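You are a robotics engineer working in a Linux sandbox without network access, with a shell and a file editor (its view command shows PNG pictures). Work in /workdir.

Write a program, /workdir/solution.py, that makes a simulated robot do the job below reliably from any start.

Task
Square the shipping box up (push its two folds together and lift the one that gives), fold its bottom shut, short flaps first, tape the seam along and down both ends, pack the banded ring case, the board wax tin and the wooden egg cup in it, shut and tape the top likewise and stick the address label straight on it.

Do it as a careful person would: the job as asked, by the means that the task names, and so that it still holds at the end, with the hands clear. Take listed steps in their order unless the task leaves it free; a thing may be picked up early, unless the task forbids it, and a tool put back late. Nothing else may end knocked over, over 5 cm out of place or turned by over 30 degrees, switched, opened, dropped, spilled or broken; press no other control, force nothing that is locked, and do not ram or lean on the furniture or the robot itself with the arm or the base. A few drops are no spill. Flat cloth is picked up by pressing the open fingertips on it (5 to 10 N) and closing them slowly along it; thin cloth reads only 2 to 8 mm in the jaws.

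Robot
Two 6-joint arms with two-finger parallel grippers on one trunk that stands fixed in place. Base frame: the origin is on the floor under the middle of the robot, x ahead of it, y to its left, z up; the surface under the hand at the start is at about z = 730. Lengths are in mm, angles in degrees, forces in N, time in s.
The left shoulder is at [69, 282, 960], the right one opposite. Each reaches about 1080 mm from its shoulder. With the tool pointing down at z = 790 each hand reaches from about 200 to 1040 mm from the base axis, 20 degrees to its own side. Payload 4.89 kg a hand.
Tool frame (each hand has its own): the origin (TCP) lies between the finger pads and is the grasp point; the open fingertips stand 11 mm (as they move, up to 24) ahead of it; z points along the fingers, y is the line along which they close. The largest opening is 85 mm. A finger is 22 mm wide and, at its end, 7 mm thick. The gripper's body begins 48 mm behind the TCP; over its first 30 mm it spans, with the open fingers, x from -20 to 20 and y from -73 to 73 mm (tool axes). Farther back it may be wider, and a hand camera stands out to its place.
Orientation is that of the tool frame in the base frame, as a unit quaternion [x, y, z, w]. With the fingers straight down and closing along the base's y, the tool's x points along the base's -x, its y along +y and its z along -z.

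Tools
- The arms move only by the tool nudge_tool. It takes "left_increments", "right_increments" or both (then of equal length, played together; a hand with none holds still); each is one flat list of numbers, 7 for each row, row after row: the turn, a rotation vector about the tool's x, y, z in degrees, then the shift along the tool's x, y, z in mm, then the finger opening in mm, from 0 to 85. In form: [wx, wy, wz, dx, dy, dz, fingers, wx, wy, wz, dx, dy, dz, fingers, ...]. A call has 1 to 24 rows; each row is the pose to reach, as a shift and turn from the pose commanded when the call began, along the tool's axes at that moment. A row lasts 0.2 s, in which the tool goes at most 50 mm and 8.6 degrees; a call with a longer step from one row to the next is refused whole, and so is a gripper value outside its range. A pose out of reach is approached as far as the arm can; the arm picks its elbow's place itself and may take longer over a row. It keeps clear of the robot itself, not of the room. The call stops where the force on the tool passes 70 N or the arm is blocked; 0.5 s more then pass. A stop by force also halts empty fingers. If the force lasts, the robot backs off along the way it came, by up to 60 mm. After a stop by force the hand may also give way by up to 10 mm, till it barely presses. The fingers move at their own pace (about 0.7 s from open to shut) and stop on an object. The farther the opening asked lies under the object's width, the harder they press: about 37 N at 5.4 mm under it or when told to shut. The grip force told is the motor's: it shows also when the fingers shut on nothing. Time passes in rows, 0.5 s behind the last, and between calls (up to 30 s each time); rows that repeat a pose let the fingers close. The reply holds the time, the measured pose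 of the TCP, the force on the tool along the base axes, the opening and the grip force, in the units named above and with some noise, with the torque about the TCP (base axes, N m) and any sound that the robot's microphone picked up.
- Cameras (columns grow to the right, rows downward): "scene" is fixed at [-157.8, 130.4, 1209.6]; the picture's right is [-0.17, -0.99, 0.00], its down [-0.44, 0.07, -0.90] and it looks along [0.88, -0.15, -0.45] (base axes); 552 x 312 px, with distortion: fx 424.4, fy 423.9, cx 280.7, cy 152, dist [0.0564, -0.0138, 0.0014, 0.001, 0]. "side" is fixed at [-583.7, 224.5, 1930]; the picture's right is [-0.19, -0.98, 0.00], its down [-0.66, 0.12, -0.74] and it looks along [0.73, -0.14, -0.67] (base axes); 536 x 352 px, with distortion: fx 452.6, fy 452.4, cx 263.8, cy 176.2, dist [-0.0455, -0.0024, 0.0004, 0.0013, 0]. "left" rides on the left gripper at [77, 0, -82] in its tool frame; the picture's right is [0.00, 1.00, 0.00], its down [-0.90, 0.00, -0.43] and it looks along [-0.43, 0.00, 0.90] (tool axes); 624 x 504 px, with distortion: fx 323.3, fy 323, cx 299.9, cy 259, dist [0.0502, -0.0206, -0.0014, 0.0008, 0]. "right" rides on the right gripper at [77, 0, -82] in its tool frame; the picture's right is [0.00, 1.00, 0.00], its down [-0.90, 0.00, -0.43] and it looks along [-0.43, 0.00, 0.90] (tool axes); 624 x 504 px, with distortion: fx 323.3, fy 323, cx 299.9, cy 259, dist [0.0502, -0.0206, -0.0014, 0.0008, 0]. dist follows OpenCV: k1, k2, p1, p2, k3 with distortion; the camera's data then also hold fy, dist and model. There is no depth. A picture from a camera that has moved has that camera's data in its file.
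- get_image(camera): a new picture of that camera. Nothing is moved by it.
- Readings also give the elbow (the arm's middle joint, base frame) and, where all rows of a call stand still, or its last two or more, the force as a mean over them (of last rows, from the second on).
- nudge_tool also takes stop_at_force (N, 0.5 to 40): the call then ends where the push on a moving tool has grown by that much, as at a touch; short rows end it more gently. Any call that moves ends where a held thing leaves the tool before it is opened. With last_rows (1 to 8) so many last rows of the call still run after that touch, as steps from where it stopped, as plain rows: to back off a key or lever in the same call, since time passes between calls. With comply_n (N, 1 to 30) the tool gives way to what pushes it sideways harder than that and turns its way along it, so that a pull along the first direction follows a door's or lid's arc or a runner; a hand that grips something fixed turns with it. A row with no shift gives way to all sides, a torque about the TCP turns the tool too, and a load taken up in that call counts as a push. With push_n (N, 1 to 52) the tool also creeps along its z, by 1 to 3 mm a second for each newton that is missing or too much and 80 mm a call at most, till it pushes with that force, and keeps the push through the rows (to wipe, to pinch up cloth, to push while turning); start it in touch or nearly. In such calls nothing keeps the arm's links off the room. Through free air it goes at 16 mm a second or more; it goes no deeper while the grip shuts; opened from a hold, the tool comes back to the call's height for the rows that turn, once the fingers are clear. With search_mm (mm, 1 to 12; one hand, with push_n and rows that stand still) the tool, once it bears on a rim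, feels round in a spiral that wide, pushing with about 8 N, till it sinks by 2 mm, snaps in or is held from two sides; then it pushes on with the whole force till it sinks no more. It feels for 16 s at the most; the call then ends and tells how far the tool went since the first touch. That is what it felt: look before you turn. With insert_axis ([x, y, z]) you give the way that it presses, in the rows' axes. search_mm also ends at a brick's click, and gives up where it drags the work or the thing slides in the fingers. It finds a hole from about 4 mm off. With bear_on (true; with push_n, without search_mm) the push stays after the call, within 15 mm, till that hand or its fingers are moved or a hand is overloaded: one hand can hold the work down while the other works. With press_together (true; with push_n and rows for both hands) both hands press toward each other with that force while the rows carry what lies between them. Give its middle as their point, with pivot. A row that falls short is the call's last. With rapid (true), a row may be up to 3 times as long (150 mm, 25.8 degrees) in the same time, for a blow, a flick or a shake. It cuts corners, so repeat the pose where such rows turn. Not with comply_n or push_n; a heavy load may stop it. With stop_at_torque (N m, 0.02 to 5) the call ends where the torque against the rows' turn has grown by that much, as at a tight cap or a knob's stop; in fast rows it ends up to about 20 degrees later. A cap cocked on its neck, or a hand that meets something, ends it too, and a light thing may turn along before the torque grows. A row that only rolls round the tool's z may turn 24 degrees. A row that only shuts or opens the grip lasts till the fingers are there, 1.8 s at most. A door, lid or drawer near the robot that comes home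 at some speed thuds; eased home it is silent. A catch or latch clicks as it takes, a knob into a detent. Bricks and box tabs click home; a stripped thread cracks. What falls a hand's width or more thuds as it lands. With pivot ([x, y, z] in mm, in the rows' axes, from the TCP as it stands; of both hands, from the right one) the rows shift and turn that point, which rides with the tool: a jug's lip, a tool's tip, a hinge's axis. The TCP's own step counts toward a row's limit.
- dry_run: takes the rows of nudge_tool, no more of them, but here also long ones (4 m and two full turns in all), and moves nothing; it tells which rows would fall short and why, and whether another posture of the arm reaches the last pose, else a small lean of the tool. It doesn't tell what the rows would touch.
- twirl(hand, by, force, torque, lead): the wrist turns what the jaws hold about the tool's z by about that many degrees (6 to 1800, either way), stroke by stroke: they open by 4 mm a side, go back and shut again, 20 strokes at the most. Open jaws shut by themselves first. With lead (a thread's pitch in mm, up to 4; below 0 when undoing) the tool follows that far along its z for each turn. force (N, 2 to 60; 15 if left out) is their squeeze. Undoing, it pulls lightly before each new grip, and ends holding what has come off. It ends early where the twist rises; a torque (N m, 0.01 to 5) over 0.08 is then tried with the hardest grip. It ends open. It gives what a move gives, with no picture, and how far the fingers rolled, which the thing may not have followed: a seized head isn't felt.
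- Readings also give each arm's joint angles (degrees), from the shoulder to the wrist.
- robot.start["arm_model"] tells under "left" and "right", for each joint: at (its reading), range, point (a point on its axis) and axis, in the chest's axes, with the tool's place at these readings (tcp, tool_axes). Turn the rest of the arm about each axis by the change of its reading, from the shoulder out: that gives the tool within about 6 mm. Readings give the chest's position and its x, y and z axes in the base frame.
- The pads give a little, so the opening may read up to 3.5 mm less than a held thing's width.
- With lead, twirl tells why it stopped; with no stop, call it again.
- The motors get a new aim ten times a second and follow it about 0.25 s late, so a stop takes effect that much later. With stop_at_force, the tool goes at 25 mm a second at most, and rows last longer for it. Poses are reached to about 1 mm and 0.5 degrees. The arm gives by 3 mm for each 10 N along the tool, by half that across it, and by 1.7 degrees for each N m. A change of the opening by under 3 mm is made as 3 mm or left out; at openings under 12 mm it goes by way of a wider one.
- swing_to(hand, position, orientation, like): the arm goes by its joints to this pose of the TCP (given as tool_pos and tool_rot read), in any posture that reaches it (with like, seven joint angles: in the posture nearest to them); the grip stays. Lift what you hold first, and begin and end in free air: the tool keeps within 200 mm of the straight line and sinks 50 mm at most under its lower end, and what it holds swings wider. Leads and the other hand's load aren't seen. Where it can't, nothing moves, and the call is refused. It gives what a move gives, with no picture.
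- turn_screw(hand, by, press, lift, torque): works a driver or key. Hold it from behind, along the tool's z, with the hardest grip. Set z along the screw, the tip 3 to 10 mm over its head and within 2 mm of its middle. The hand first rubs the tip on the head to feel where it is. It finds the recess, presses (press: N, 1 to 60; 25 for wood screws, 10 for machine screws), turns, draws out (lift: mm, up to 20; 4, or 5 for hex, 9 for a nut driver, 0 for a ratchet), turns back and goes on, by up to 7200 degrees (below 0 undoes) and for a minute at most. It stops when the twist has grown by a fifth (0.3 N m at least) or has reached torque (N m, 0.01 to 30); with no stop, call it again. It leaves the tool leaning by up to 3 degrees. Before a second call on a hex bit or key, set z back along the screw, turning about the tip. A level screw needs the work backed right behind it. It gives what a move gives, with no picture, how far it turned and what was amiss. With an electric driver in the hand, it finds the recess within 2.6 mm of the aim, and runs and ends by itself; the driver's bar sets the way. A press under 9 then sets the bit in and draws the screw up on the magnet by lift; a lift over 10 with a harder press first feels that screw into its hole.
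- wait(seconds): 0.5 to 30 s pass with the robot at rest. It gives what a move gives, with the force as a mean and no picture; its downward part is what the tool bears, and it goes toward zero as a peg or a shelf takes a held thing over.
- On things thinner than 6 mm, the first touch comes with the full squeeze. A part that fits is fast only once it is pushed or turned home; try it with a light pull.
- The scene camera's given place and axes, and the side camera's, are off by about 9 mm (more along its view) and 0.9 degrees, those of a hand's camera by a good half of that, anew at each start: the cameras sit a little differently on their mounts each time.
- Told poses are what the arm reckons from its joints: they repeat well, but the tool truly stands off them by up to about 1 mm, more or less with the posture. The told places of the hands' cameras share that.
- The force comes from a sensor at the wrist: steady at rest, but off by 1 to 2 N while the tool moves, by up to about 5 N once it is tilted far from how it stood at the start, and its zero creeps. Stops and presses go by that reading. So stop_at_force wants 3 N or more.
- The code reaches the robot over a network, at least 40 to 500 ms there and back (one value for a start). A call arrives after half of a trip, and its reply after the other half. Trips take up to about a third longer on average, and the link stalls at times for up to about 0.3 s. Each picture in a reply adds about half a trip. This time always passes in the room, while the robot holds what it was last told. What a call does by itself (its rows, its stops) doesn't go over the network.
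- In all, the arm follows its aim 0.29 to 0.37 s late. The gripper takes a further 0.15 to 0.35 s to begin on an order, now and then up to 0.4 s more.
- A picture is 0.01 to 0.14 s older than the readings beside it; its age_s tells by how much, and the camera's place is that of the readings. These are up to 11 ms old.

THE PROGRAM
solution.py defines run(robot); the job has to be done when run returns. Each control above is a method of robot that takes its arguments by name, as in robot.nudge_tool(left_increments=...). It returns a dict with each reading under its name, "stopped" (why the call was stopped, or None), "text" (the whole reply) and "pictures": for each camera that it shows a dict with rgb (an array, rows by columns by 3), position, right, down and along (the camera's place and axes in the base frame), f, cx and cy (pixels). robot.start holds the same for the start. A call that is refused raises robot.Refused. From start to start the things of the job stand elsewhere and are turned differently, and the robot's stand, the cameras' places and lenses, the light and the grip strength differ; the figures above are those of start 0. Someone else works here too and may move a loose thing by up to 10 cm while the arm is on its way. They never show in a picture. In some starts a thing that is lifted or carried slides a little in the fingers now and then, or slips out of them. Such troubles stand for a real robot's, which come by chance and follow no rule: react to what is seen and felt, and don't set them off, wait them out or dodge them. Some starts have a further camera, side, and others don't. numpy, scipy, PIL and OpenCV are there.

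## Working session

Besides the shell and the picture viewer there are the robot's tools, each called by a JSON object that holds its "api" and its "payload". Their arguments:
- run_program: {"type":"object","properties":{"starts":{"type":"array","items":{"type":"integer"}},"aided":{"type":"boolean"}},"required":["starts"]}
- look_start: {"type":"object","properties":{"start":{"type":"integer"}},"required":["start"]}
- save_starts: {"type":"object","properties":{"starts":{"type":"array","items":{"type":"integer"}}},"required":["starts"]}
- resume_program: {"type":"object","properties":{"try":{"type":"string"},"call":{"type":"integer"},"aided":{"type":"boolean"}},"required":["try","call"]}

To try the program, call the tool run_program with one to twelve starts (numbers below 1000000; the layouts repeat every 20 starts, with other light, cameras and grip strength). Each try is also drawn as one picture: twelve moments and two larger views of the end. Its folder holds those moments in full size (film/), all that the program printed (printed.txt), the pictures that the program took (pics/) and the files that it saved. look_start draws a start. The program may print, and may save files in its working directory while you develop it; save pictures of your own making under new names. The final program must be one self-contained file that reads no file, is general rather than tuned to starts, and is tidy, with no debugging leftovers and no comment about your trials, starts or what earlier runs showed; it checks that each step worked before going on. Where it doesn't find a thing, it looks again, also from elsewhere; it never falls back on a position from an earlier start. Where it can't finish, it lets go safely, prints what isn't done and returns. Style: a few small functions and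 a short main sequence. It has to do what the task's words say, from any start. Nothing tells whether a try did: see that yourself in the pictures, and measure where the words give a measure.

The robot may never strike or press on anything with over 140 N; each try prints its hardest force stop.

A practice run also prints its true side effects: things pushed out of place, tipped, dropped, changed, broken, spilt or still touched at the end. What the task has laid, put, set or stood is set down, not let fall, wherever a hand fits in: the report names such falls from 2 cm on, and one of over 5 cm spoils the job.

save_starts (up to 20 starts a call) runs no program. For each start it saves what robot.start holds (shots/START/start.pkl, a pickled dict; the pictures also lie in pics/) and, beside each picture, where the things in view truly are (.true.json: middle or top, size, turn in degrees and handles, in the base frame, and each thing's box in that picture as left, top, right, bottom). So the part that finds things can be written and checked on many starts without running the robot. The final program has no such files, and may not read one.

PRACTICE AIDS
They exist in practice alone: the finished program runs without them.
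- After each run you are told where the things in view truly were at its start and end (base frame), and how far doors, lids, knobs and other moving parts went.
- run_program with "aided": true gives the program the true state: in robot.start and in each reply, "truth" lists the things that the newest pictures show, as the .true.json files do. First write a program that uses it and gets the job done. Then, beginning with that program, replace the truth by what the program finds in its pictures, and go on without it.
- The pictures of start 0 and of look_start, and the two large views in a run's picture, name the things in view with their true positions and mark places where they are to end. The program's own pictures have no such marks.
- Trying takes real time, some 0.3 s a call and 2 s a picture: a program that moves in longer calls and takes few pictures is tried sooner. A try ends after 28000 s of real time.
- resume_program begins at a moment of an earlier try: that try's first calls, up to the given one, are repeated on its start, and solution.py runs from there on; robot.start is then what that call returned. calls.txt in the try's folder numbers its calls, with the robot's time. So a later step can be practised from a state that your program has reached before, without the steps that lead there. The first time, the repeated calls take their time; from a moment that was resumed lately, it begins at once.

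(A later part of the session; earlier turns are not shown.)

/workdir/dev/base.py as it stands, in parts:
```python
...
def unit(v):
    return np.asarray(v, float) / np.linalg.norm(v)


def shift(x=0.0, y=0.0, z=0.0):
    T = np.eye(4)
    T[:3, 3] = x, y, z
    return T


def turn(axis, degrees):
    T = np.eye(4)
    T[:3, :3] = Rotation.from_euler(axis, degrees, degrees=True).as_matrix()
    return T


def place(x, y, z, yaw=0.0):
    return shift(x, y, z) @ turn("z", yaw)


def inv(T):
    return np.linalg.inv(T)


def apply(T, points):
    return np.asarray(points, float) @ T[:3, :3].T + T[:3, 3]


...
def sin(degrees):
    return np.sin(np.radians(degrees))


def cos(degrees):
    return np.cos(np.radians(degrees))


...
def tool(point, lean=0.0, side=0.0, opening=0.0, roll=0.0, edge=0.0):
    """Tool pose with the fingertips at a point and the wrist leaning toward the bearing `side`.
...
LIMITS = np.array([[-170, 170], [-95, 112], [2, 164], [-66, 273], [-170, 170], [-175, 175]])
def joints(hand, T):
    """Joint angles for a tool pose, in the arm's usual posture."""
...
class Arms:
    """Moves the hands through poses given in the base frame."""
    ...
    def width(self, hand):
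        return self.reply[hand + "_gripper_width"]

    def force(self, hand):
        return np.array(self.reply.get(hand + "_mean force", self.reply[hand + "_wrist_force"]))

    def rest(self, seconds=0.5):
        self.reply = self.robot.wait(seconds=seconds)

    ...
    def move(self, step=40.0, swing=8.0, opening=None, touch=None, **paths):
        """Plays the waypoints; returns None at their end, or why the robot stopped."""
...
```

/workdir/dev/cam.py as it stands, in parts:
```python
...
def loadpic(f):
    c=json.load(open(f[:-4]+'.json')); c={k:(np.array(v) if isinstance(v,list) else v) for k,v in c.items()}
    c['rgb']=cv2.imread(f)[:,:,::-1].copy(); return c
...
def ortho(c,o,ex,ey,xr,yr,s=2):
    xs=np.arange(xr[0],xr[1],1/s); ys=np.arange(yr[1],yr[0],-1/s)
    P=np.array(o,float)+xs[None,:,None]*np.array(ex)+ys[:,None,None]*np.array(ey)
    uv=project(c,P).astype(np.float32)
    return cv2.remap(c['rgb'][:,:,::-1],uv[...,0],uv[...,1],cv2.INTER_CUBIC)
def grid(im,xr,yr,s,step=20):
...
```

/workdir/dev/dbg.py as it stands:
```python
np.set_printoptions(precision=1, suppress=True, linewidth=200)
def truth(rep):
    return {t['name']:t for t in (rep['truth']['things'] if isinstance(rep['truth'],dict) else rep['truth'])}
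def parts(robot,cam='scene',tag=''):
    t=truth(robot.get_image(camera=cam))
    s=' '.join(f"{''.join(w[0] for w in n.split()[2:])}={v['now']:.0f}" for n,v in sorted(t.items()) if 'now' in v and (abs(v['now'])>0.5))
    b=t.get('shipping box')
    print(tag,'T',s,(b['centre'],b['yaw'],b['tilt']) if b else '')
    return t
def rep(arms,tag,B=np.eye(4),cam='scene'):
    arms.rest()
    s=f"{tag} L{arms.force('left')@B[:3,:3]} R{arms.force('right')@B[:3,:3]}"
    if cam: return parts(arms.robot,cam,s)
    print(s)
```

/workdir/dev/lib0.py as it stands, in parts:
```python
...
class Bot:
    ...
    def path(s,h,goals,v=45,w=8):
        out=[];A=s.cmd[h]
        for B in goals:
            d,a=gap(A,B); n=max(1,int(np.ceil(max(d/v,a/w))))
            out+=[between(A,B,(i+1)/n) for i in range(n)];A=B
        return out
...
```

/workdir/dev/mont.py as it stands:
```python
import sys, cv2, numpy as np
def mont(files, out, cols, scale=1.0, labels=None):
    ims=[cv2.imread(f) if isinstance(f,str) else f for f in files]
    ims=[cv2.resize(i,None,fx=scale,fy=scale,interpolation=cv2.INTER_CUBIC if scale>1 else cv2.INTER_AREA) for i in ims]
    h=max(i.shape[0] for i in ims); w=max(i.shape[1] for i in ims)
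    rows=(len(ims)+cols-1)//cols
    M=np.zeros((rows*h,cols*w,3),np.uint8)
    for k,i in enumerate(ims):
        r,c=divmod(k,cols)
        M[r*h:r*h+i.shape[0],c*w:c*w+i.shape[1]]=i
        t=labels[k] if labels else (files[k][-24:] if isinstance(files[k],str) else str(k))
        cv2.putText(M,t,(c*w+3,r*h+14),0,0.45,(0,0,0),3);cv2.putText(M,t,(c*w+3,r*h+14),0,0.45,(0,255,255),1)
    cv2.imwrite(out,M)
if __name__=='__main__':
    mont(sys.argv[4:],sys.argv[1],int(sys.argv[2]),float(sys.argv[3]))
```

View /workdir/tmp/a.png

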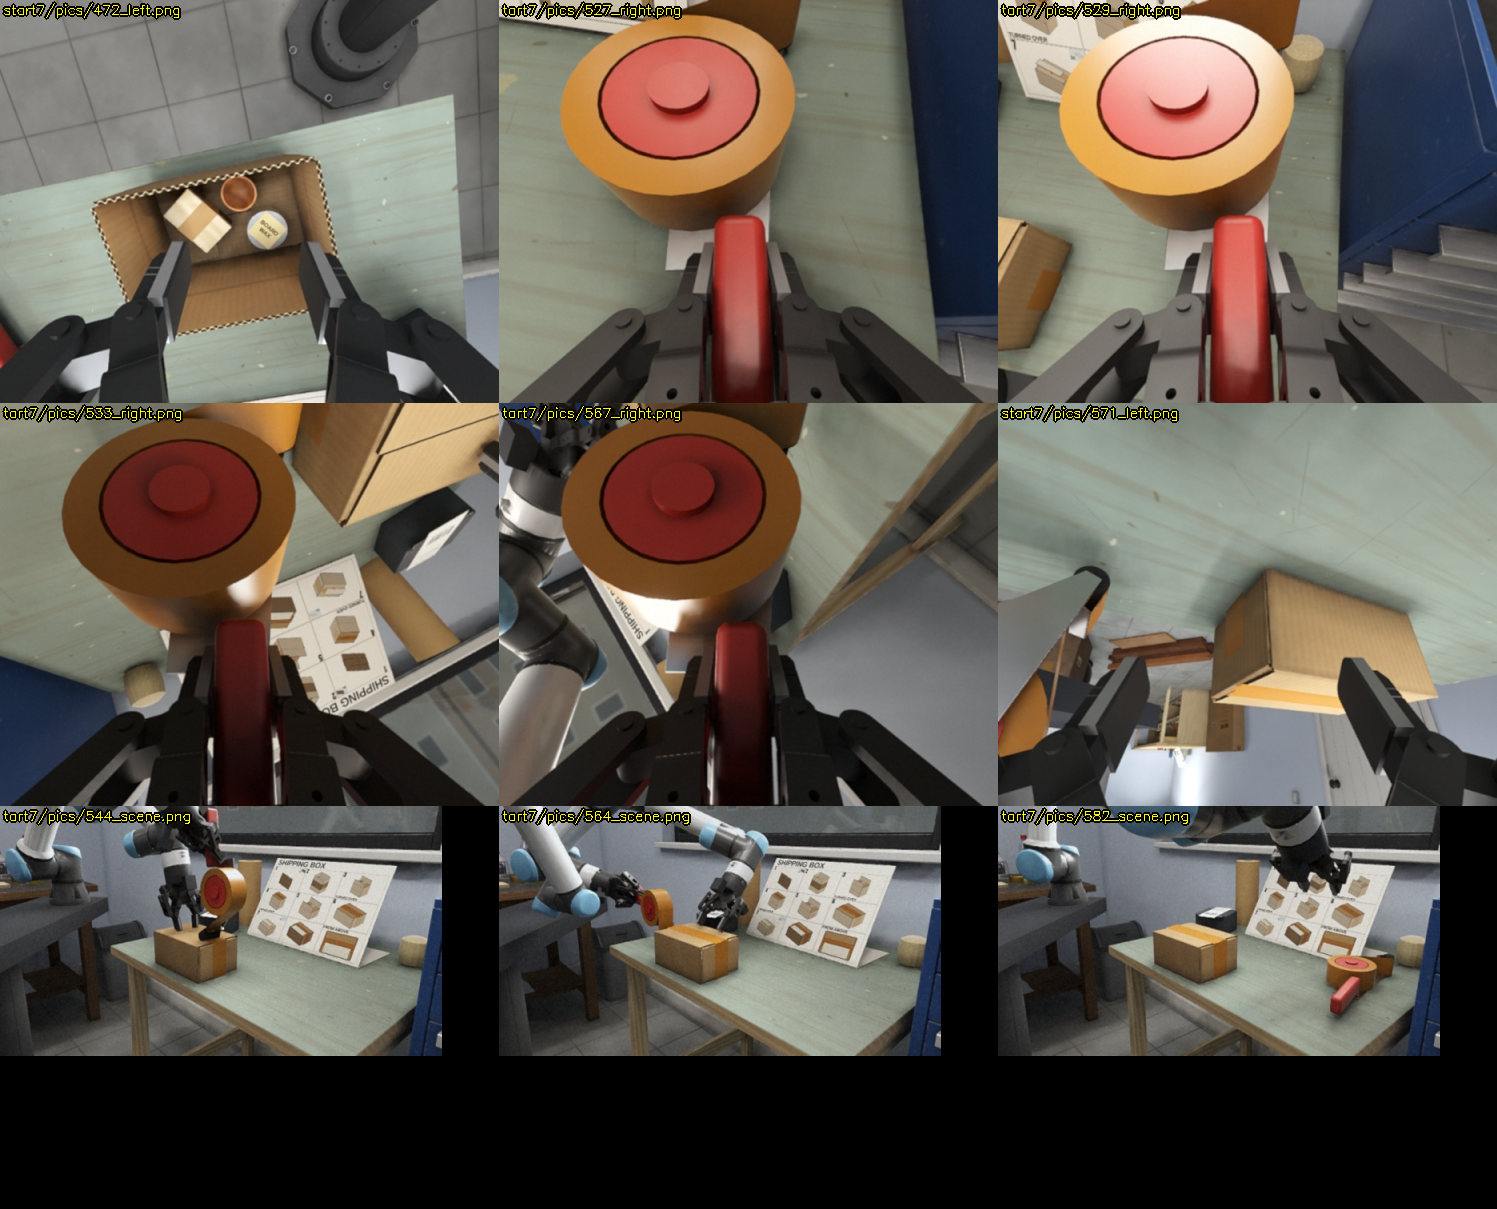

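```bash
cd /workdir; cat > dev/e26.py <<'E'
EYE=np.eye(4); EYE[:3,:3]=np.array([[0,1,0],[-.9027,0,-.4302],[-.4302,0,.9027]]).T; EYE[:3,3]=77,0,-82
def view(eye,target,down):
    z=unit(np.array(target,float)-eye); x=unit(np.cross(down,z)); T=shift(*eye); T[:3,:3]=np.column_stack([x,np.cross(z,x),z]); return T@inv(EYE)
def run(robot):
    a=Arms(robot)
    L=place(680,264,805,68)
    def lab(tag,cam='right'):
        a.rest(); t=truth(robot.get_image(camera=cam)); l=t.get('address label'); f=t.get('label feeder')
        print(tag,a.force('left')@L[:3,:3],a.width('left'),l and (l['centre'],l['yaw'],l['tilt'],l['size'],l['foot_top_z']),f and f['centre'])
    V=view(apply(L,(-90,-260,130)),apply(L,(-70,0,20)),L[:3,1]*1.0+[0,0,-0.0]); 
    V=view(apply(L,(-90,-260,130)),apply(L,(-70,0,20)),np.array([0,0,1.])); print(joints('right',V))
    T=lambda x,z,lean=50: L@tool((x,0,z),lean,180,0,90)
    a.move(right=V,left=[T(-140,150),T(-110,36)],opening=30); a.move(right=V,opening=85); lab('near')
    a.move(left=T(-66,0),step=8); lab('at'); robot.get_image(camera='left')
    a.move(left=T(-66,0),opening=0); lab('shut')
    for x,z in ((-70,10),(-80,30),(-100,60),(-130,90),(-160,130)):
        a.move(left=T(x,z),step=6); lab((x,z))
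    robot.get_image(camera='left')
    a.move(left=T(-160,130,70)); lab('lean 70')
    a.move(left=T(-160,160,30)); lab('lean 30')
    a.move(left=T(-160,160,50)); lab('lean 50')
E
cat dev/base.py dev/dbg.py dev/steps.py dev/e26.py > solution.py; cat > tmp/g.py <<'E'
import sys; sys.path.insert(0,'dev')
exec(open('dev/base.py').read())
from cam import *
a=loadpic('runs/038_start7/pics/571_left.png'); S=place(645,-85,730,-43)
o=apply(S,(-98.5,0,0)); cv2.imwrite('tmp/b.png',grid(ortho(a,o,-S[:3,1],(0,0,1),(-80,80),(-10,110),4),(-80,80),(-10,110),4,10))
E
python3 tmp/g.py
```

```text
(no output)
```

{"api": "resume_program", "payload": {"try": "038_start7", "call": 518, "aided": true}}

```text
start 7: the program crashed; ended at 963 s after 19 calls; force stops 0; side effects: none; picture: runs/039_start7/film.png
truly, at the start (base frame, mm): shipping box middle [640.0, 17.0, 732.0], turned -60.0 degrees; banded ring case middle [872.0, -371.0, 748.0], turned -71.0 degrees; shipping box inside top [606.0, -3.0, 798.0], turned -60.0 degrees; board wax tin middle [480.0, 115.0, 744.0], turned 84.0 degrees; wooden egg cup middle [539.0, 216.0, 750.0], turned 129.0 degrees; address label middle [680.0, 264.0, 805.0], turned -22.0 degrees; label feeder middle [681.0, 267.0, 767.0], turned -22.0 degrees; shipping box back bottom flap middle [637.0, -135.0, 740.0], turned to 0.0 degrees (shut 90.0, open 0.0); shipping box right bottom flap middle [656.0, -159.0, 734.0], turned to -0.0 degrees (shut 90.0, open 0.0); shipping box left wall middle [625.0, 43.0, 738.0], turned to 2.0 degrees (shut 90.0, open 0.0); shipping box left bottom flap middle [560.0, 5.0, 738.0], turned to 0.0 degrees (shut 90.0, open 0.0); shipping box left top flap middle [690.0, 81.0, 738.0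], turned to 0.0 degrees (shut 90.0, open 0.0); shipping box back wall middle [705.0, -95.0, 740.0], turned to 178.0 degrees (shut 90.0, open 0.0); shipping box right wall middle [721.0, -122.0, 734.0], turned to 2.0 degrees (shut 90.0, open 0.0); shipping box front bottom flap middle [572.0, -23.0, 732.0], turned to 0.0 degrees (shut 90.0, open 0.0); shipping box front top flap middle [708.0, 57.0, 732.0], turned to 0.0 degrees (shut 90.0, open 0.0)
truly, at the end (base frame, mm): shipping box middle [688.0, -35.0, 777.0], turned -43.0 degrees; banded ring case middle [670.0, -119.0, 756.0], turned -97.0 degrees; shipping box inside top [643.0, -83.0, 738.0], turned -43.0 degrees; board wax tin middle [628.0, -36.0, 751.0], turned 85.0 degrees; wooden egg cup middle [606.0, -95.0, 756.0], turned 124.0 degrees; address label middle [680.0, 264.0, 805.0], turned -22.0 degrees; shipping box front top flap middle [665.0, -59.0, 823.0], turned to 90.3 degrees (shut 90.0, open 0.0); shipping box left top flap middle [599.0, -41.0, 819.0], turned to 90.0 degrees (shut 90.0, open 0.0); shipping box left wall middle [574.0, -19.0, 777.0], turned to 87.3 degrees (shut 90.0, open 0.0); shipping box right top flap middle [690.0, -130.0, 819.0], turned to 90.0 degrees (shut 90.0, open 0.0); shipping box back top flap middle [624.0, -112.0, 823.0], turned to 90.3 degrees (shut 90.0, open 0.0); shipping box front bottom flap middle [665.0, -59.0, 732.0], turned to 90.0 degrees (shut 90.0, open 0.0); label feeder middle [681.0, 267.0, 767.0], turned -22.0 degrees; shipping box left bottom flap middle [599.0, -41.0, 735.0], turned to 89.7 degrees (shut 90.0, open 0.0); shipping box right wall middle [716.0, -151.0, 777.0], turned to 87.3 degrees (shut 90.0, open 0.0); shipping box right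 bottom flap middle [690.0, -130.0, 735.0], turned to 89.7 degrees (shut 90.0, open 0.0)
truly, parts that move: shipping box back bottom flap turns from 90 (shut) to 0 (open) degrees: 0 at the start, 0 to 90.2 on the way, 90 at the end; shipping box right bottom flap turns from 90 (shut) to 0 (open) degrees: -0 at the start, -0 to 89.8 on the way, 89.7 at the end; shipping box left wall turns from 90 (shut) to 0 (open) degrees: 2 at the start, 2 to 87.4 on the way, 87.3 at the end; shipping box left bottom flap turns from 90 (shut) to 0 (open) degrees: 0 at the start, 0 to 89.8 on the way, 89.7 at the end; shipping box left top flap turns from 90 (shut) to 0 (open) degrees: 0 at the start, 0 to 115.7 on the way, 90 at the end; shipping box back wall turns from 90 (shut) to 0 (open) degrees: 178 at the start, 92.6 to 178 on the way, 92.7 at the end; shipping box right wall turns from 90 (shut) to 0 (open) degrees: 2 at the start, 2 to 87.4 on the way, 87.3 at the end; shipping box front bottom flap turns from 90 (shut) to 0 (open) degrees: 0 at the start, 0 to 90.1 on the way, 90 at the end
[  21.2   77.6    0.    46.7   60.6 -140.7]
Traceback (most recent call last):
  File "solution.py", line 290, in run
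    a.move(right=V,left=[T(-140,150),T(-110,36)],opening=30); a.move(right=V,opening=85); lab('near')
    ~~~~~~^^^^^^^^^^^^^^^^^^^^^^^^^^^^^^^^^^^^^^^^^^^^^^^^^^
  File "solution.py", line 164, in move
    self.reply = self.robot.nudge_tool(**call)
                 ~~~~~~~~~~~~~~~~~~~~~^^^^^^^^
Refused: row 24 steps farther than a row can; nothing moved
```

View /workdir/tmp/b.png

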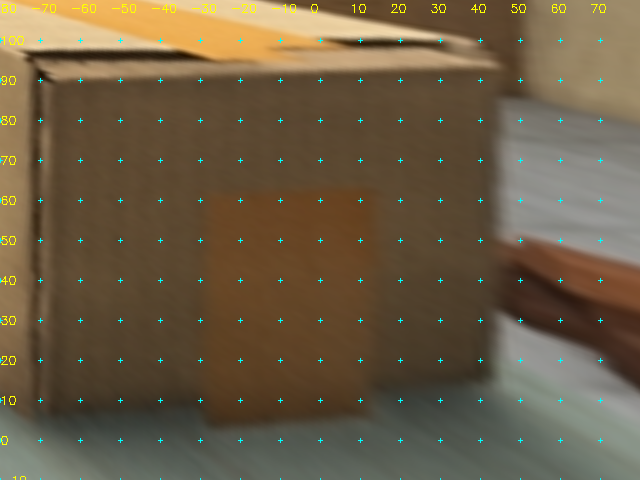

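```bash
cd /workdir; cat >> dev/dbg.py <<'E'
EYE=np.eye(4); EYE[:3,:3]=np.array([[0,1,0],[-.9027,0,-.4302],[-.4302,0,.9027]]).T; EYE[:3,3]=77,0,-82
def dview(h,eye,target):
    z=unit(np.array(target,float)-eye); x=unit(np.cross([0,0,-1.],z)); T=shift(*eye); T[:3,:3]=np.column_stack([x,np.cross(z,x),z])
    def ok(V):
        q=joints(h,V); return min(min(np.min(q-LIMITS[:,0]),np.min(LIMITS[:,1]-q),q[4]),30)
    V=max([T@turn('z',r)@inv(EYE) for r in (0,180,90,-90)],key=ok); print('view',joints(h,V),V[:3,3]); return V
E
python3 - <<'E'
s=open('/workdir/dev/e26.py').read()
s=s[s.index('def run'):]
a=s.index("    V=view("); b=s.index("    T=lambda")
s=s[:a]+"    V=dview('right',apply(L,(-190,-270,190)),apply(L,(-80,0,30)))\n"+s[b:]
open('/workdir/dev/e26.py','w').write(s)
E
cat dev/base.py dev/dbg.py dev/steps.py dev/e26.py > solution.py; python3 -c "
exec(open('solution.py').read())
L=place(680,264,805,68);dview('right',apply(L,(-190,-270,190)),apply(L,(-80,0,30)))"
```

```text
view [  7.7  52.4  58.3  91.5  27.4 145.4] [767.9  27.6 943.4]
```

{"api": "resume_program", "payload": {"try": "038_start7", "call": 518, "aided": true}}

```text
start 7: the program ran to its end; ended at 899 s after 36 calls; force stops 0; side effects: parcel label is still touched; picture: runs/040_start7/film.png
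truly, at the start (base frame, mm): shipping box middle [640.0, 17.0, 732.0], turned -60.0 degrees; banded ring case middle [872.0, -371.0, 748.0], turned -71.0 degrees; shipping box inside top [606.0, -3.0, 798.0], turned -60.0 degrees; board wax tin middle [480.0, 115.0, 744.0], turned 84.0 degrees; wooden egg cup middle [539.0, 216.0, 750.0], turned 129.0 degrees; address label middle [680.0, 264.0, 805.0], turned -22.0 degrees; label feeder middle [681.0, 267.0, 767.0], turned -22.0 degrees; shipping box back bottom flap middle [637.0, -135.0, 740.0], turned to 0.0 degrees (shut 90.0, open 0.0); shipping box right bottom flap middle [656.0, -159.0, 734.0], turned to -0.0 degrees (shut 90.0, open 0.0); shipping box left wall middle [625.0, 43.0, 738.0], turned to 2.0 degrees (shut 90.0, open 0.0); shipping box left bottom flap middle [560.0, 5.0, 738.0], turned to 0.0 degrees (shut 90.0, open 0.0); shipping box left top flap middle [690.0, 81.0, 738.0], turned to 0.0 degrees (shut 90.0, open 0.0); shipping box back wall middle [705.0, -95.0, 740.0], turned to 178.0 degrees (shut 90.0, open 0.0); shipping box right wall middle [721.0, -122.0, 734.0], turned to 2.0 degrees (shut 90.0, open 0.0); shipping box front bottom flap middle [572.0, -23.0, 732.0], turned to 0.0 degrees (shut 90.0, open 0.0); shipping box front top flap middle [708.0, 57.0, 732.0], turned to 0.0 degrees (shut 90.0, open 0.0)
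truly, at the end (base frame, mm): shipping box middle [688.0, -35.0, 777.0], turned -43.0 degrees; address label middle [630.0, 141.0, 905.0], turned -22.0 degrees; shipping box front top flap middle [665.0, -59.0, 823.0], turned to 90.3 degrees (shut 90.0, open 0.0); shipping box left top flap middle [599.0, -41.0, 819.0], turned to 90.0 degrees (shut 90.0, open 0.0); shipping box right top flap middle [690.0, -130.0, 819.0], turned to 90.0 degrees (shut 90.0, open 0.0); shipping box back top flap middle [624.0, -112.0, 823.0], turned to 90.3 degrees (shut 90.0, open 0.0); shipping box left wall middle [574.0, -19.0, 777.0], turned to 87.3 degrees (shut 90.0, open 0.0); shipping box right wall middle [716.0, -151.0, 777.0], turned to 87.3 degrees (shut 90.0, open 0.0); label feeder middle [676.0, 254.0, 767.0], turned -22.0 degrees; packing leaflet middle [1001.0, 144.0, 863.0], turned -46.0 degrees; shipping box back wall middle [601.0, -136.0, 777.0], turned to 92.7 degrees (shut 90.0, open 0.0); shipping box back bottom flap middle [624.0, -112.0, 732.0], turned to 90.0 degrees (shut 90.0, open 0.0); wrapping paper roll middle [796.0, 399.0, 855.0], turned -45.0 degrees; red tape gun middle [1018.0, -203.0, 759.0], turned 56.0 degrees
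truly, parts that move: shipping box back bottom flap turns from 90 (shut) to 0 (open) degrees: 0 at the start, 0 to 90 on the way, 90 at the end; shipping box right bottom flap turns from 90 (shut) to 0 (open) degrees: -0 at the start, -0 to -0 on the way, -0 at the end; shipping box left wall turns from 90 (shut) to 0 (open) degrees: 2 at the start, 2 to 87.3 on the way, 87.3 at the end; shipping box left bottom flap turns from 90 (shut) to 0 (open) degrees: 0 at the start, 0 to 0 on the way, 0 at the end; shipping box left top flap turns from 90 (shut) to 0 (open) degrees: 0 at the start, 0 to 90 on the way, 90 at the end; shipping box back wall turns from 90 (shut) to 0 (open) degrees: 178 at the start, 92.7 to 178 on the way, 92.7 at the end; shipping box right wall turns from 90 (shut) to 0 (open) degrees: 2 at the start, 2 to 87.3 on the way, 87.3 at the end; shipping box front bottom flap turns from 90 (shut) to 0 (open) degrees: 0 at the start, 0 to 0 on the way, 0 at the end
view [  7.7  52.4  58.3  91.5  27.4 145.4] [767.9  27.6 943.4]
near [-1.7 -0.9 -0.2] 30.0 ([680.0, 264.0, 805.0], -22.0, 0, [62.0, 160.0, 0.0], [804.0, 806.0]) [681.0, 267.0, 767.0]
at [-1.8 -1.1 -0.3] 30.0 ([680.0, 264.0, 805.0], -22.0, 0, [62.0, 160.0, 0.0], [804.0, 806.0]) [681.0, 267.0, 767.0]
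shut [ 1.5  3.1 11.7] 3.7 ([680.0, 265.0, 812.0], -21.0, 0, [62.0, 160.0, 0.0], [805.0, 819.0]) [681.0, 267.0, 767.0]
(-70, 10) [13.6 -2.  -0.4] 0.7 ([680.0, 265.0, 815.0], -22.0, 1, [62.0, 160.0, 0.0], [805.0, 825.0]) [681.0, 266.0, 769.0]
(-80, 30) [-1.3 -0.9 -1.1] 0.4 ([674.0, 249.0, 825.0], -22.0, 9, [62.0, 160.0, 0.0], [805.0, 845.0]) [676.0, 254.0, 767.0]
(-100, 60) [-1.3 -1.3 -1.1] 0.4 ([665.0, 226.0, 840.0], -22.0, 28, [62.0, 160.0, 0.0], [805.0, 874.0]) [676.0, 254.0, 767.0]
(-130, 90) [-1.3 -1.  -1. ] 0.4 ([651.0, 191.0, 855.0], -22.0, 43, [62.0, 160.0, 0.0], [805.0, 905.0]) [676.0, 254.0, 767.0]
(-160, 130) [-1.3 -1.  -1. ] 0.4 ([630.0, 140.0, 875.0], -22.0, 67, [62.0, 160.0, 0.0], [806.0, 944.0]) [676.0, 254.0, 767.0]
lean 70 [-2.8 -0.9 -0.7] 0.4 ([634.0, 149.0, 881.0], -22.0, 58, [62.0, 160.0, 0.0], [822.0, 941.0]) [676.0, 254.0, 767.0]
lean 30 [-0.6 -0.9 -0.7] 0.4 ([627.0, 130.0, 901.0], -22.0, 77, [62.0, 160.0, 0.0], [825.0, 977.0]) [676.0, 254.0, 767.0]
lean 50 [-1.6 -1.1 -0.7] 0.4 ([630.0, 141.0, 905.0], -22.0, 68, [62.0, 160.0, 0.0], [836.0, 974.0]) [676.0, 254.0, 767.0]
```

```bash
cd /workdir; f=(runs/040_start7/pics/*t.png); python3 dev/mont.py tmp/a.png 4 0.68 ${f[@]}; cat runs/040_start7/calls.txt | tail -38 | tr '\n' ';'
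```

```text
517 862.5 s wait;518 862.6 s get_image;519 866.3 s nudge_tool;520 868.0 s nudge_tool;521 869.0 s wait;522 869.1 s get_image;523 871.4 s nudge_tool;524 872.5 s wait;525 872.6 s get_image;526 872.7 s get_image;527 874.2 s nudge_tool;528 875.3 s wait;529 875.3 s get_image;530 876.4 s nudge_tool;531 877.5 s wait;532 877.5 s get_image;533 879.1 s nudge_tool;534 880.1 s wait;535 880.4 s get_image;536 882.5 s nudge_tool;537 883.6 s wait;538 883.7 s get_image;539 886.0 s nudge_tool;540 887.0 s wait;541 887.1 s get_image;542 889.6 s nudge_tool;543 890.7 s wait;544 890.8 s get_image;545 890.9 s get_image;546 892.2 s nudge_tool;547 893.2 s wait;548 893.3 s get_image;549 895.3 s nudge_tool;550 896.4 s wait;551 896.5 s get_image;552 897.8 s nudge_tool;553 898.9 s wait;554 898.9 s get_image;
```

View /workdir/tmp/a.png

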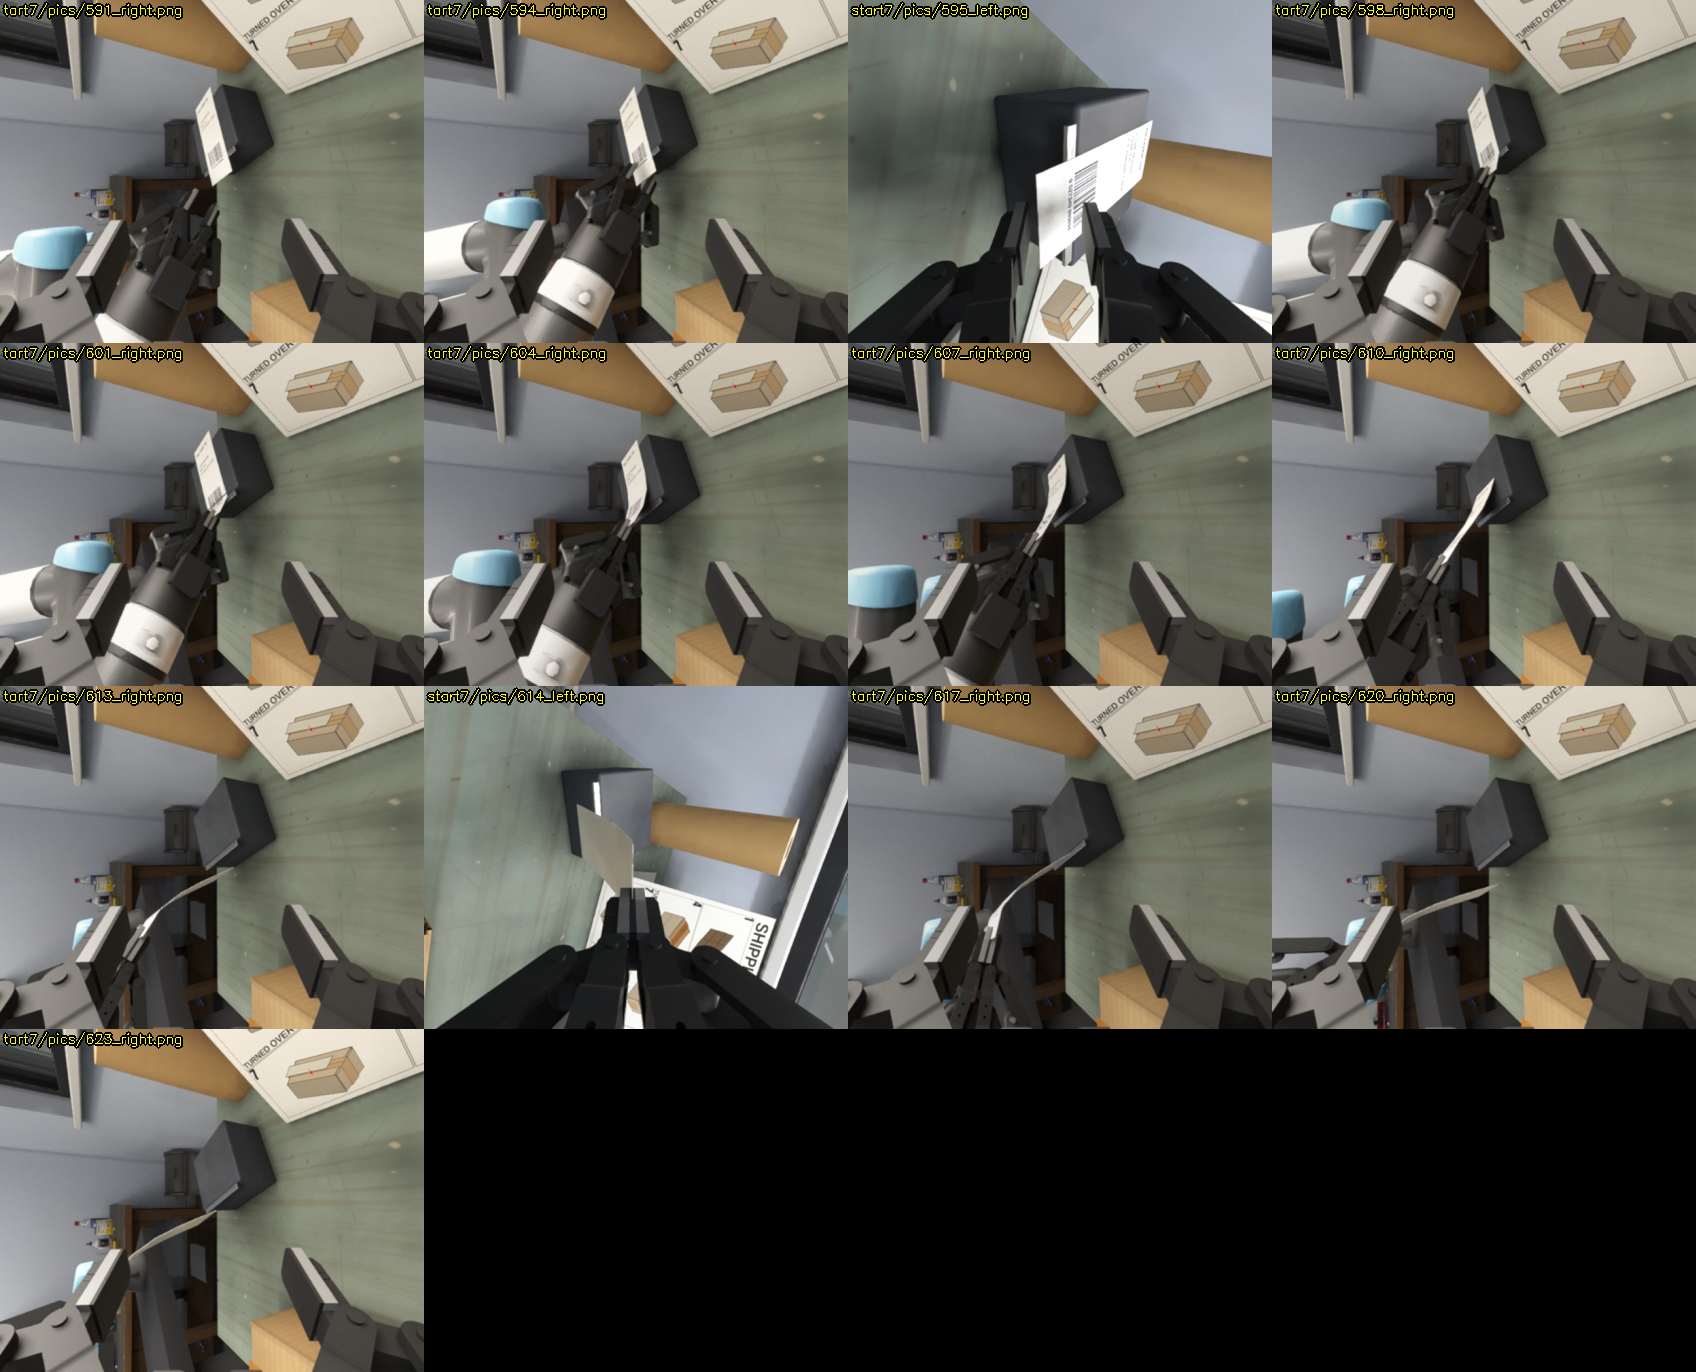

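```bash
cd /workdir; cat > dev/e27.py <<'E'
def run(robot):
    a=Arms(robot)
    L=place(680,264,805,68); S=place(645,-85,824,-43.5)
    def lab(tag,cam='right',Fr=L):
        a.rest(); t=truth(robot.get_image(camera=cam)); l=t.get('address label'); f=t.get('label feeder'); b=t.get('shipping box')
        print(tag,a.force('left')@Fr[:3,:3],a.force('right')@Fr[:3,:3],a.width('left'),l and (apply(inv(Fr),l['centre']),l['yaw'],l['tilt'],l['foot_top_z']),f and f['centre'],b and (b['centre'],b['yaw']))
    V=dview('right',apply(L,(-190,-270,190)),apply(L,(-80,0,30)))
    T=lambda x,z,lean=50: L@tool((x,0,z),lean,180,0,90)
    a.move(right=V,left=[T(-140,150),T(-100,32)],opening=40); a.move(right=V,opening=85)
    a.move(left=T(-64,6),step=8); lab('at')
    a.move(left=T(-64,6),opening=0); lab('shut')
    for s in (6,12,20,30,45,70,100,140):
        a.move(left=T(-64+.27*s,6+.64*s),step=3 if s<50 else 8); lab(s)
    a.move(left=T(-40,190),step=20); lab('free')
    P=lambda x,z,lean=50: S@tool((x,32,z),lean,180,0,90)
    a.move(right=tool((780,-330,1050),0,180,85))
    a.move(left=P(15,170),step=20,swing=5)
    a.move(right=dview('right',apply(S,(230,-130,170)),apply(S,(0,30,50)))); lab('over',Fr=S)
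    for z in (135,126):
        a.move(left=P(16,z),step=5); lab(z,Fr=S)
    for t in (52,42,32,22,12,3):
        a.move(left=P(80-144*cos(t),144*sin(t)),step=5); lab(t,Fr=S)
    R=lambda x,z: S@tool((x,32,z),15,0,36,edge=-11)
    a.move(right=R(65,40),opening=36)
    for x in (68,40,12):
        a.move(right=[R(x,10),R(x,-4)],step=5); lab(('press',x),'left',S)
        if x!=12: a.move(right=R(x,10),step=8)
    a.move(left=P(-64,7),opening=20); lab('open',Fr=S)
    for d in (8,16,30):
        a.move(left=P(-64-d*.9,7+d*.3),step=3); lab(('back',d),Fr=S)
    a.move(left=[P(-150,100),P(-200,200)],opening=85)
    a.move(right=R(12,20),step=8); a.move(right=R(-20,130)); lab('before tab',Fr=S)
    for x in (-15,-42,-70):
        a.move(right=[R(x,20),R(x,-4)],step=8); a.move(right=R(x,15),step=8)
    a.move(right=S@tool((0,30,130),-20,0,85),opening=85); lab('end',Fr=S)
E
cat dev/base.py dev/dbg.py dev/steps.py dev/e27.py > solution.py; python3 -c "
exec(open('solution.py').read())
S=place(645,-85,824,-43.5);dview('right',apply(S,(230,-130,170)),apply(S,(0,30,50)));print(joints('right',S@tool((65,32,0),15,0,36,edge=-11)))"
```

```text
view [  -8.5   27.8   83.4   94.4   51.7 -116. ] [ 699.7 -228.   983.3]
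[   9.8   43.9   72.3  107.1   78.  -127.7]
```

{"api": "resume_program", "payload": {"try": "038_start7", "call": 518, "aided": true}}

```text
start 7: the program ran to its end; ended at 990 s after 103 calls; force stops 0; side effects: none; picture: runs/041_start7/film.png
truly, at the start (base frame, mm): shipping box middle [640.0, 17.0, 732.0], turned -60.0 degrees; banded ring case middle [872.0, -371.0, 748.0], turned -71.0 degrees; shipping box inside top [606.0, -3.0, 798.0], turned -60.0 degrees; board wax tin middle [480.0, 115.0, 744.0], turned 84.0 degrees; wooden egg cup middle [539.0, 216.0, 750.0], turned 129.0 degrees; address label middle [680.0, 264.0, 805.0], turned -22.0 degrees; label feeder middle [681.0, 267.0, 767.0], turned -22.0 degrees; shipping box back bottom flap middle [637.0, -135.0, 740.0], turned to 0.0 degrees (shut 90.0, open 0.0); shipping box right bottom flap middle [656.0, -159.0, 734.0], turned to -0.0 degrees (shut 90.0, open 0.0); shipping box left wall middle [625.0, 43.0, 738.0], turned to 2.0 degrees (shut 90.0, open 0.0); shipping box left bottom flap middle [560.0, 5.0, 738.0], turned to 0.0 degrees (shut 90.0, open 0.0); shipping box left top flap middle [690.0, 81.0, 738.0], turned to 0.0 degrees (shut 90.0, open 0.0); shipping box back wall middle [705.0, -95.0, 740.0], turned to 178.0 degrees (shut 90.0, open 0.0); shipping box right wall middle [721.0, -122.0, 734.0], turned to 2.0 degrees (shut 90.0, open 0.0); shipping box front bottom flap middle [572.0, -23.0, 732.0], turned to 0.0 degrees (shut 90.0, open 0.0); shipping box front top flap middle [708.0, 57.0, 732.0], turned to 0.0 degrees (shut 90.0, open 0.0)
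truly, at the end (base frame, mm): shipping box middle [688.0, -35.0, 777.0], turned -43.0 degrees; board wax tin middle [628.0, -36.0, 751.0], turned 85.0 degrees; address label middle [667.0, -61.0, 825.0], turned -133.0 degrees; shipping box front top flap middle [666.0, -59.0, 823.0], turned to 90.4 degrees (shut 90.0, open 0.0); shipping box back top flap middle [624.0, -112.0, 823.0], turned to 90.1 degrees (shut 90.0, open 0.0); shipping box left top flap middle [599.0, -41.0, 819.0], turned to 90.0 degrees (shut 90.0, open 0.0); shipping box right top flap middle [691.0, -130.0, 819.0], turned to 90.0 degrees (shut 90.0, open 0.0); shipping box back wall middle [602.0, -136.0, 777.0], turned to 92.7 degrees (shut 90.0, open 0.0); shipping box left wall middle [574.0, -20.0, 777.0], turned to 87.3 degrees (shut 90.0, open 0.0); shipping box right wall middle [716.0, -152.0, 777.0], turned to 87.3 degrees (shut 90.0, open 0.0); shipping box left bottom flap middle [599.0, -41.0, 735.0], turned to 89.7 degrees (shut 90.0, open 0.0); shipping box back bottom flap middle [624.0, -112.0, 732.0], turned to 90.0 degrees (shut 90.0, open 0.0); label feeder middle [681.0, 267.0, 767.0], turned -22.0 degrees; packing leaflet middle [1001.0, 144.0, 863.0], turned -46.0 degrees; red tape gun middle [1018.0, -203.0, 759.0], turned 56.0 degrees
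truly, parts that move: shipping box back bottom flap turns from 90 (shut) to 0 (open) degrees: 0 at the start, 0 to 90 on the way, 90 at the end; shipping box right bottom flap turns from 90 (shut) to 0 (open) degrees: -0 at the start, -0 to 89.6 on the way, 89.6 at the end; shipping box left wall turns from 90 (shut) to 0 (open) degrees: 2 at the start, 2 to 87.3 on the way, 87.3 at the end; shipping box left bottom flap turns from 90 (shut) to 0 (open) degrees: 0 at the start, 0 to 89.7 on the way, 89.7 at the end; shipping box left top flap turns from 90 (shut) to 0 (open) degrees: 0 at the start, 0 to 90 on the way, 90 at the end; shipping box back wall turns from 90 (shut) to 0 (open) degrees: 178 at the start, 92.7 to 178 on the way, 92.7 at the end; shipping box right wall turns from 90 (shut) to 0 (open) degrees: 2 at the start, 2 to 87.3 on the way, 87.3 at the end; shipping box front bottom flap turns from 90 (shut) to 0 (open) degrees: 0 at the start, 0 to 0 on the way, 0 at the end
0, 35, [825.0, 910.0]) [681.0, 267.0, 767.0] ([688.0, -35.0, 777.0], -43.0)
22 [-1.7 -1.2 -0.1] [ 1.9 -0.6 -0.1] 0.4 (array([ 7.2, 31.6, 32. ]), -133.0, 25, [825.0, 888.0]) [681.0, 267.0, 767.0] ([688.0, -35.0, 777.0], -43.0)
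12 [-1.9 -1.5 -0. ] [ 1.9 -0.5 -0.1] 0.4 (array([ 3.7, 32.4, 20. ]), -133.0, 8, [825.0, 864.0]) [681.0, 267.0, 767.0] ([688.0, -35.0, 777.0], -43.0)
3 [-2.1  0.1  8.1] [ 1.9 -0.6 -0.1] 0.7 (array([ 3. , 31.8, 11. ]), -133.0, 0, [824.0, 845.0]) [681.0, 267.0, 767.0] ([688.0, -35.0, 777.0], -43.0)
('press', 68) [-1.2 -1.3  7.5] [-4.2 -1.5 19. ] 0.7 (array([ 3. , 31.8, 11. ]), -133.0, 0, [824.0, 845.0]) [681.0, 267.0, 767.0] ([688.0, -35.0, 777.0], -43.0)
STOPPED stopped in row 2 (right hand): the held thing left the tool; the commanded pose is now the measured one
('press', 40) [ 0.3 -0.1  0.6] [-2.8 -1.1 20.4] 0.4 (array([ 3. , 31.8, 11. ]), -133.0, 0, [824.0, 845.0]) [681.0, 267.0, 767.0] ([688.0, -35.0, 777.0], -43.0)
STOPPED stopped in row 2 (right hand): the held thing left the tool; the commanded pose is now the measured one
('press', 12) [-0.2  0.4 -0.4] [-2.  -0.7 21.9] 0.4 (array([ 3. , 31.8, 11. ]), -133.0, 0, [824.0, 845.0]) [681.0, 267.0, 767.0] ([688.0, -35.0, 777.0], -43.0)
open [-1.2 -1.7  2. ] [-1.6 -0.6 22.5] 20.0 (array([ 0.1, 31.8,  7. ]), -133.0, 0, [824.0, 838.0]) [681.0, 267.0, 767.0] ([688.0, -35.0, 777.0], -43.0)
('back', 8) [-1.5 -1.4 -0.6] [-1.6 -0.6 22.6] 20.0 (array([ 0.1, 31.8,  5. ]), -133.0, 0, [824.0, 834.0]) [681.0, 267.0, 767.0] ([688.0, -35.0, 777.0], -43.0)
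('back', 16) [-1.4 -1.3 -0.5] [-1.6 -0.6 22.6] 20.0 (array([-1.3, 31.9,  1. ]), -133.0, 0, [824.0, 826.0]) [681.0, 267.0, 767.0] ([688.0, -35.0, 777.0], -43.0)
('back', 30) [-1.5 -1.2 -0.8] [-1.6 -0.6 22.6] 20.0 (array([-1.3, 31.9,  1. ]), -133.0, 0, [824.0, 826.0]) [681.0, 267.0, 767.0] ([688.0, -35.0, 777.0], -43.0)
STOPPED stopped in row 3 (right hand): the held thing left the tool; the commanded pose is now the measured one
before tab [-1.8 -1.4 -0.5] [ 0.6  0.2 -1. ] 84.7 (array([-1.3, 31.9,  1. ]), -133.0, 0, [824.0, 826.0]) [681.0, 267.0, 767.0] ([688.0, -35.0, 777.0], -43.0)
STOPPED stopped in row 3 (right hand): the held thing left the tool; the commanded pose is now the measured one
STOPPED stopped in row 3 (right hand): the held thing left the tool; the commanded pose is now the measured one
end [-1.7 -1.3 -0.5] [0.1 0.8 0. ] 84.7 (array([-0.6, 32.6,  1. ]), -133.0, 0, [824.0, 825.0]) [681.0, 267.0, 767.0] ([688.0, -35.0, 777.0], -43.0)
```

```bash
cd /workdir; head -22 runs/041_start7/printed.txt | cut -c1-210; f=(runs/041_start7/pics/*t.png); echo ${#f[@]}; python3 dev/mont.py tmp/a.png 4 0.68 ${f[11]} ${f[13]} ${f[15]} ${f[17]} ${f[19]} ${f[20]} ${f[24]} ${f[@]: -2}
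```

```text
view [  7.7  52.4  58.3  91.5  27.4 145.4] [767.9  27.6 943.4]
at [-1.9 -1.2 -0.4] [-2.4 -2.1 -1.3] 40.3 (array([0., 0., 0.]), -22.0, 0, [804.0, 806.0]) [681.0, 267.0, 767.0] ([688.0, -35.0, 777.0], -43.0)
shut [3.5 1.9 8.4] [-2.5 -2.1 -1.3] 0.7 (array([ 3.2,  0.2, 10. ]), -22.0, 0, [805.0, 824.0]) [681.0, 267.0, 767.0] ([688.0, -35.0, 777.0], -43.0)
6 [-0.4  0.2  2.5] [-2.5 -2.1 -1.3] 0.4 (array([ 3.2,  0.2, 10. ]), -21.0, 0, [805.0, 826.0]) [681.0, 267.0, 767.0] ([688.0, -35.0, 777.0], -43.0)
12 [-3.7 -2.4 -0.7] [-2.5 -2.1 -1.3] 0.4 (array([ 4.1,  0.6, 12. ]), -22.0, 1, [805.0, 829.0]) [681.0, 267.0, 767.0] ([688.0, -35.0, 777.0], -43.0)
20 [-5.9 -1.2 -0.2] [-2.5 -2.1 -1.3] 0.4 (array([ 4.1,  0.6, 15. ]), -22.0, 0, [805.0, 834.0]) [681.0, 267.0, 767.0] ([688.0, -35.0, 777.0], -43.0)
30 [-6.6  1.4  1.5] [-2.5 -2.1 -1.3] 0.4 (array([ 5.4,  0. , 18. ]), -22.0, 0, [805.0, 841.0]) [681.0, 267.0, 767.0] ([688.0, -35.0, 777.0], -43.0)
45 [-2.  -0.8 -1. ] [-2.5 -2.1 -1.3] 0.4 (array([ 8.5,  0.2, 22. ]), -22.0, 1, [805.0, 850.0]) [681.0, 267.0, 767.0] ([688.0, -35.0, 777.0], -43.0)
70 [-1.9 -0.9 -1. ] [-2.5 -2.1 -1.2] 0.4 (array([15.2, -0.3, 27. ]), -22.0, 22, [799.0, 865.0]) [681.0, 267.0, 767.0] ([688.0, -35.0, 777.0], -43.0)
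100 [-1.8 -1.2 -1. ] [-2.5 -2.1 -1.2] 0.4 (array([17.1,  0.4, 34. ]), -22.0, 35, [793.0, 885.0]) [681.0, 267.0, 767.0] ([688.0, -35.0, 777.0], -43.0)
140 [-1.9 -0.9 -1.1] [-2.5 -2.2 -1.2] 0.4 (array([18.4, -0.1, 47. ]), -22.0, 50, [794.0, 910.0]) [681.0, 267.0, 767.0] ([688.0, -35.0, 777.0], -43.0)
free [-1.7 -1.  -1.2] [-2.4 -2.2 -1.3] 0.4 (array([-13.9,  -0.2, 131. ]), -22.0, 67, [867.0, 1005.0]) [681.0, 267.0, 767.0] ([688.0, -35.0, 777.0], -43.0)
view [  -8.5   27.8   83.4   94.4   51.7 -116. ] [ 699.7 -228.   983.3]
over [-2.1 -1.  -0.4] [ 1.9 -0.6 -0.2] 0.4 (array([ 42.6,  32.1, 110. ]), -133.0, 67, [865.0, 1003.0]) [681.0, 267.0, 767.0] ([688.0, -35.0, 777.0], -43.0)
135 [-2.  -1.1  0.4] [ 1.9 -0.6 -0.1] 0.4 (array([43.3, 32.8, 75. ]), -133.0, 67, [830.0, 968.0]) [681.0, 267.0, 767.0] ([688.0, -35.0, 777.0], -43.0)
126 [-2.2 -1.5 -0.1] [ 1.9 -0.6 -0.1] 0.4 (array([47.5, 32.7, 68. ]), -133.0, 64, [825.0, 959.0]) [681.0, 267.0, 767.0] ([688.0, -35.0, 777.0], -43.0)
52 [-1.6 -1.2 -0.4] [ 1.9 -0.6 -0.2] 0.4 (array([32.7, 32.4, 62. ]), -133.0, 54, [825.0, 947.0]) [681.0, 267.0, 767.0] ([688.0, -35.0, 777.0], -43.0)
42 [-1.5 -1.3  0. ] [ 1.9 -0.6 -0.1] 0.4 (array([22.8, 32.6, 53. ]), -133.0, 45, [825.0, 930.0]) [681.0, 267.0, 767.0] ([688.0, -35.0, 777.0], -43.0)
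32 [-1.7 -1.2 -0.2] [ 1.9 -0.6 -0.1] 0.4 (array([15. , 32.1, 43. ]), -133.0, 35, [825.0, 910.0]) [681.0, 267.0, 767.0] ([688.0, -35.0, 777.0], -43.0)
22 [-1.7 -1.2 -0.1] [ 1.9 -0.6 -0.1] 0.4 (array([ 7.2, 31.6, 32. ]), -133.0, 25, [825.0, 888.0]) [681.0, 267.0, 767.0] ([688.0, -35.0, 777.0], -43.0)
12 [-1.9 -1.5 -0. ] [ 1.9 -0.5 -0.1] 0.4 (array([ 3.7, 32.4, 20. ]), -133.0, 8, [825.0, 864.0]) [681.0, 267.0, 767.0] ([688.0, -35.0, 777.0], -43.0)
3 [-2.1  0.1  8.1] [ 1.9 -0.6 -0.1] 0.7 (array([ 3. , 31.8, 11. ]), -133.0, 0, [824.0, 845.0]) [681.0, 267.0, 767.0] ([688.0, -35.0, 777.0], -43.0)
29
```

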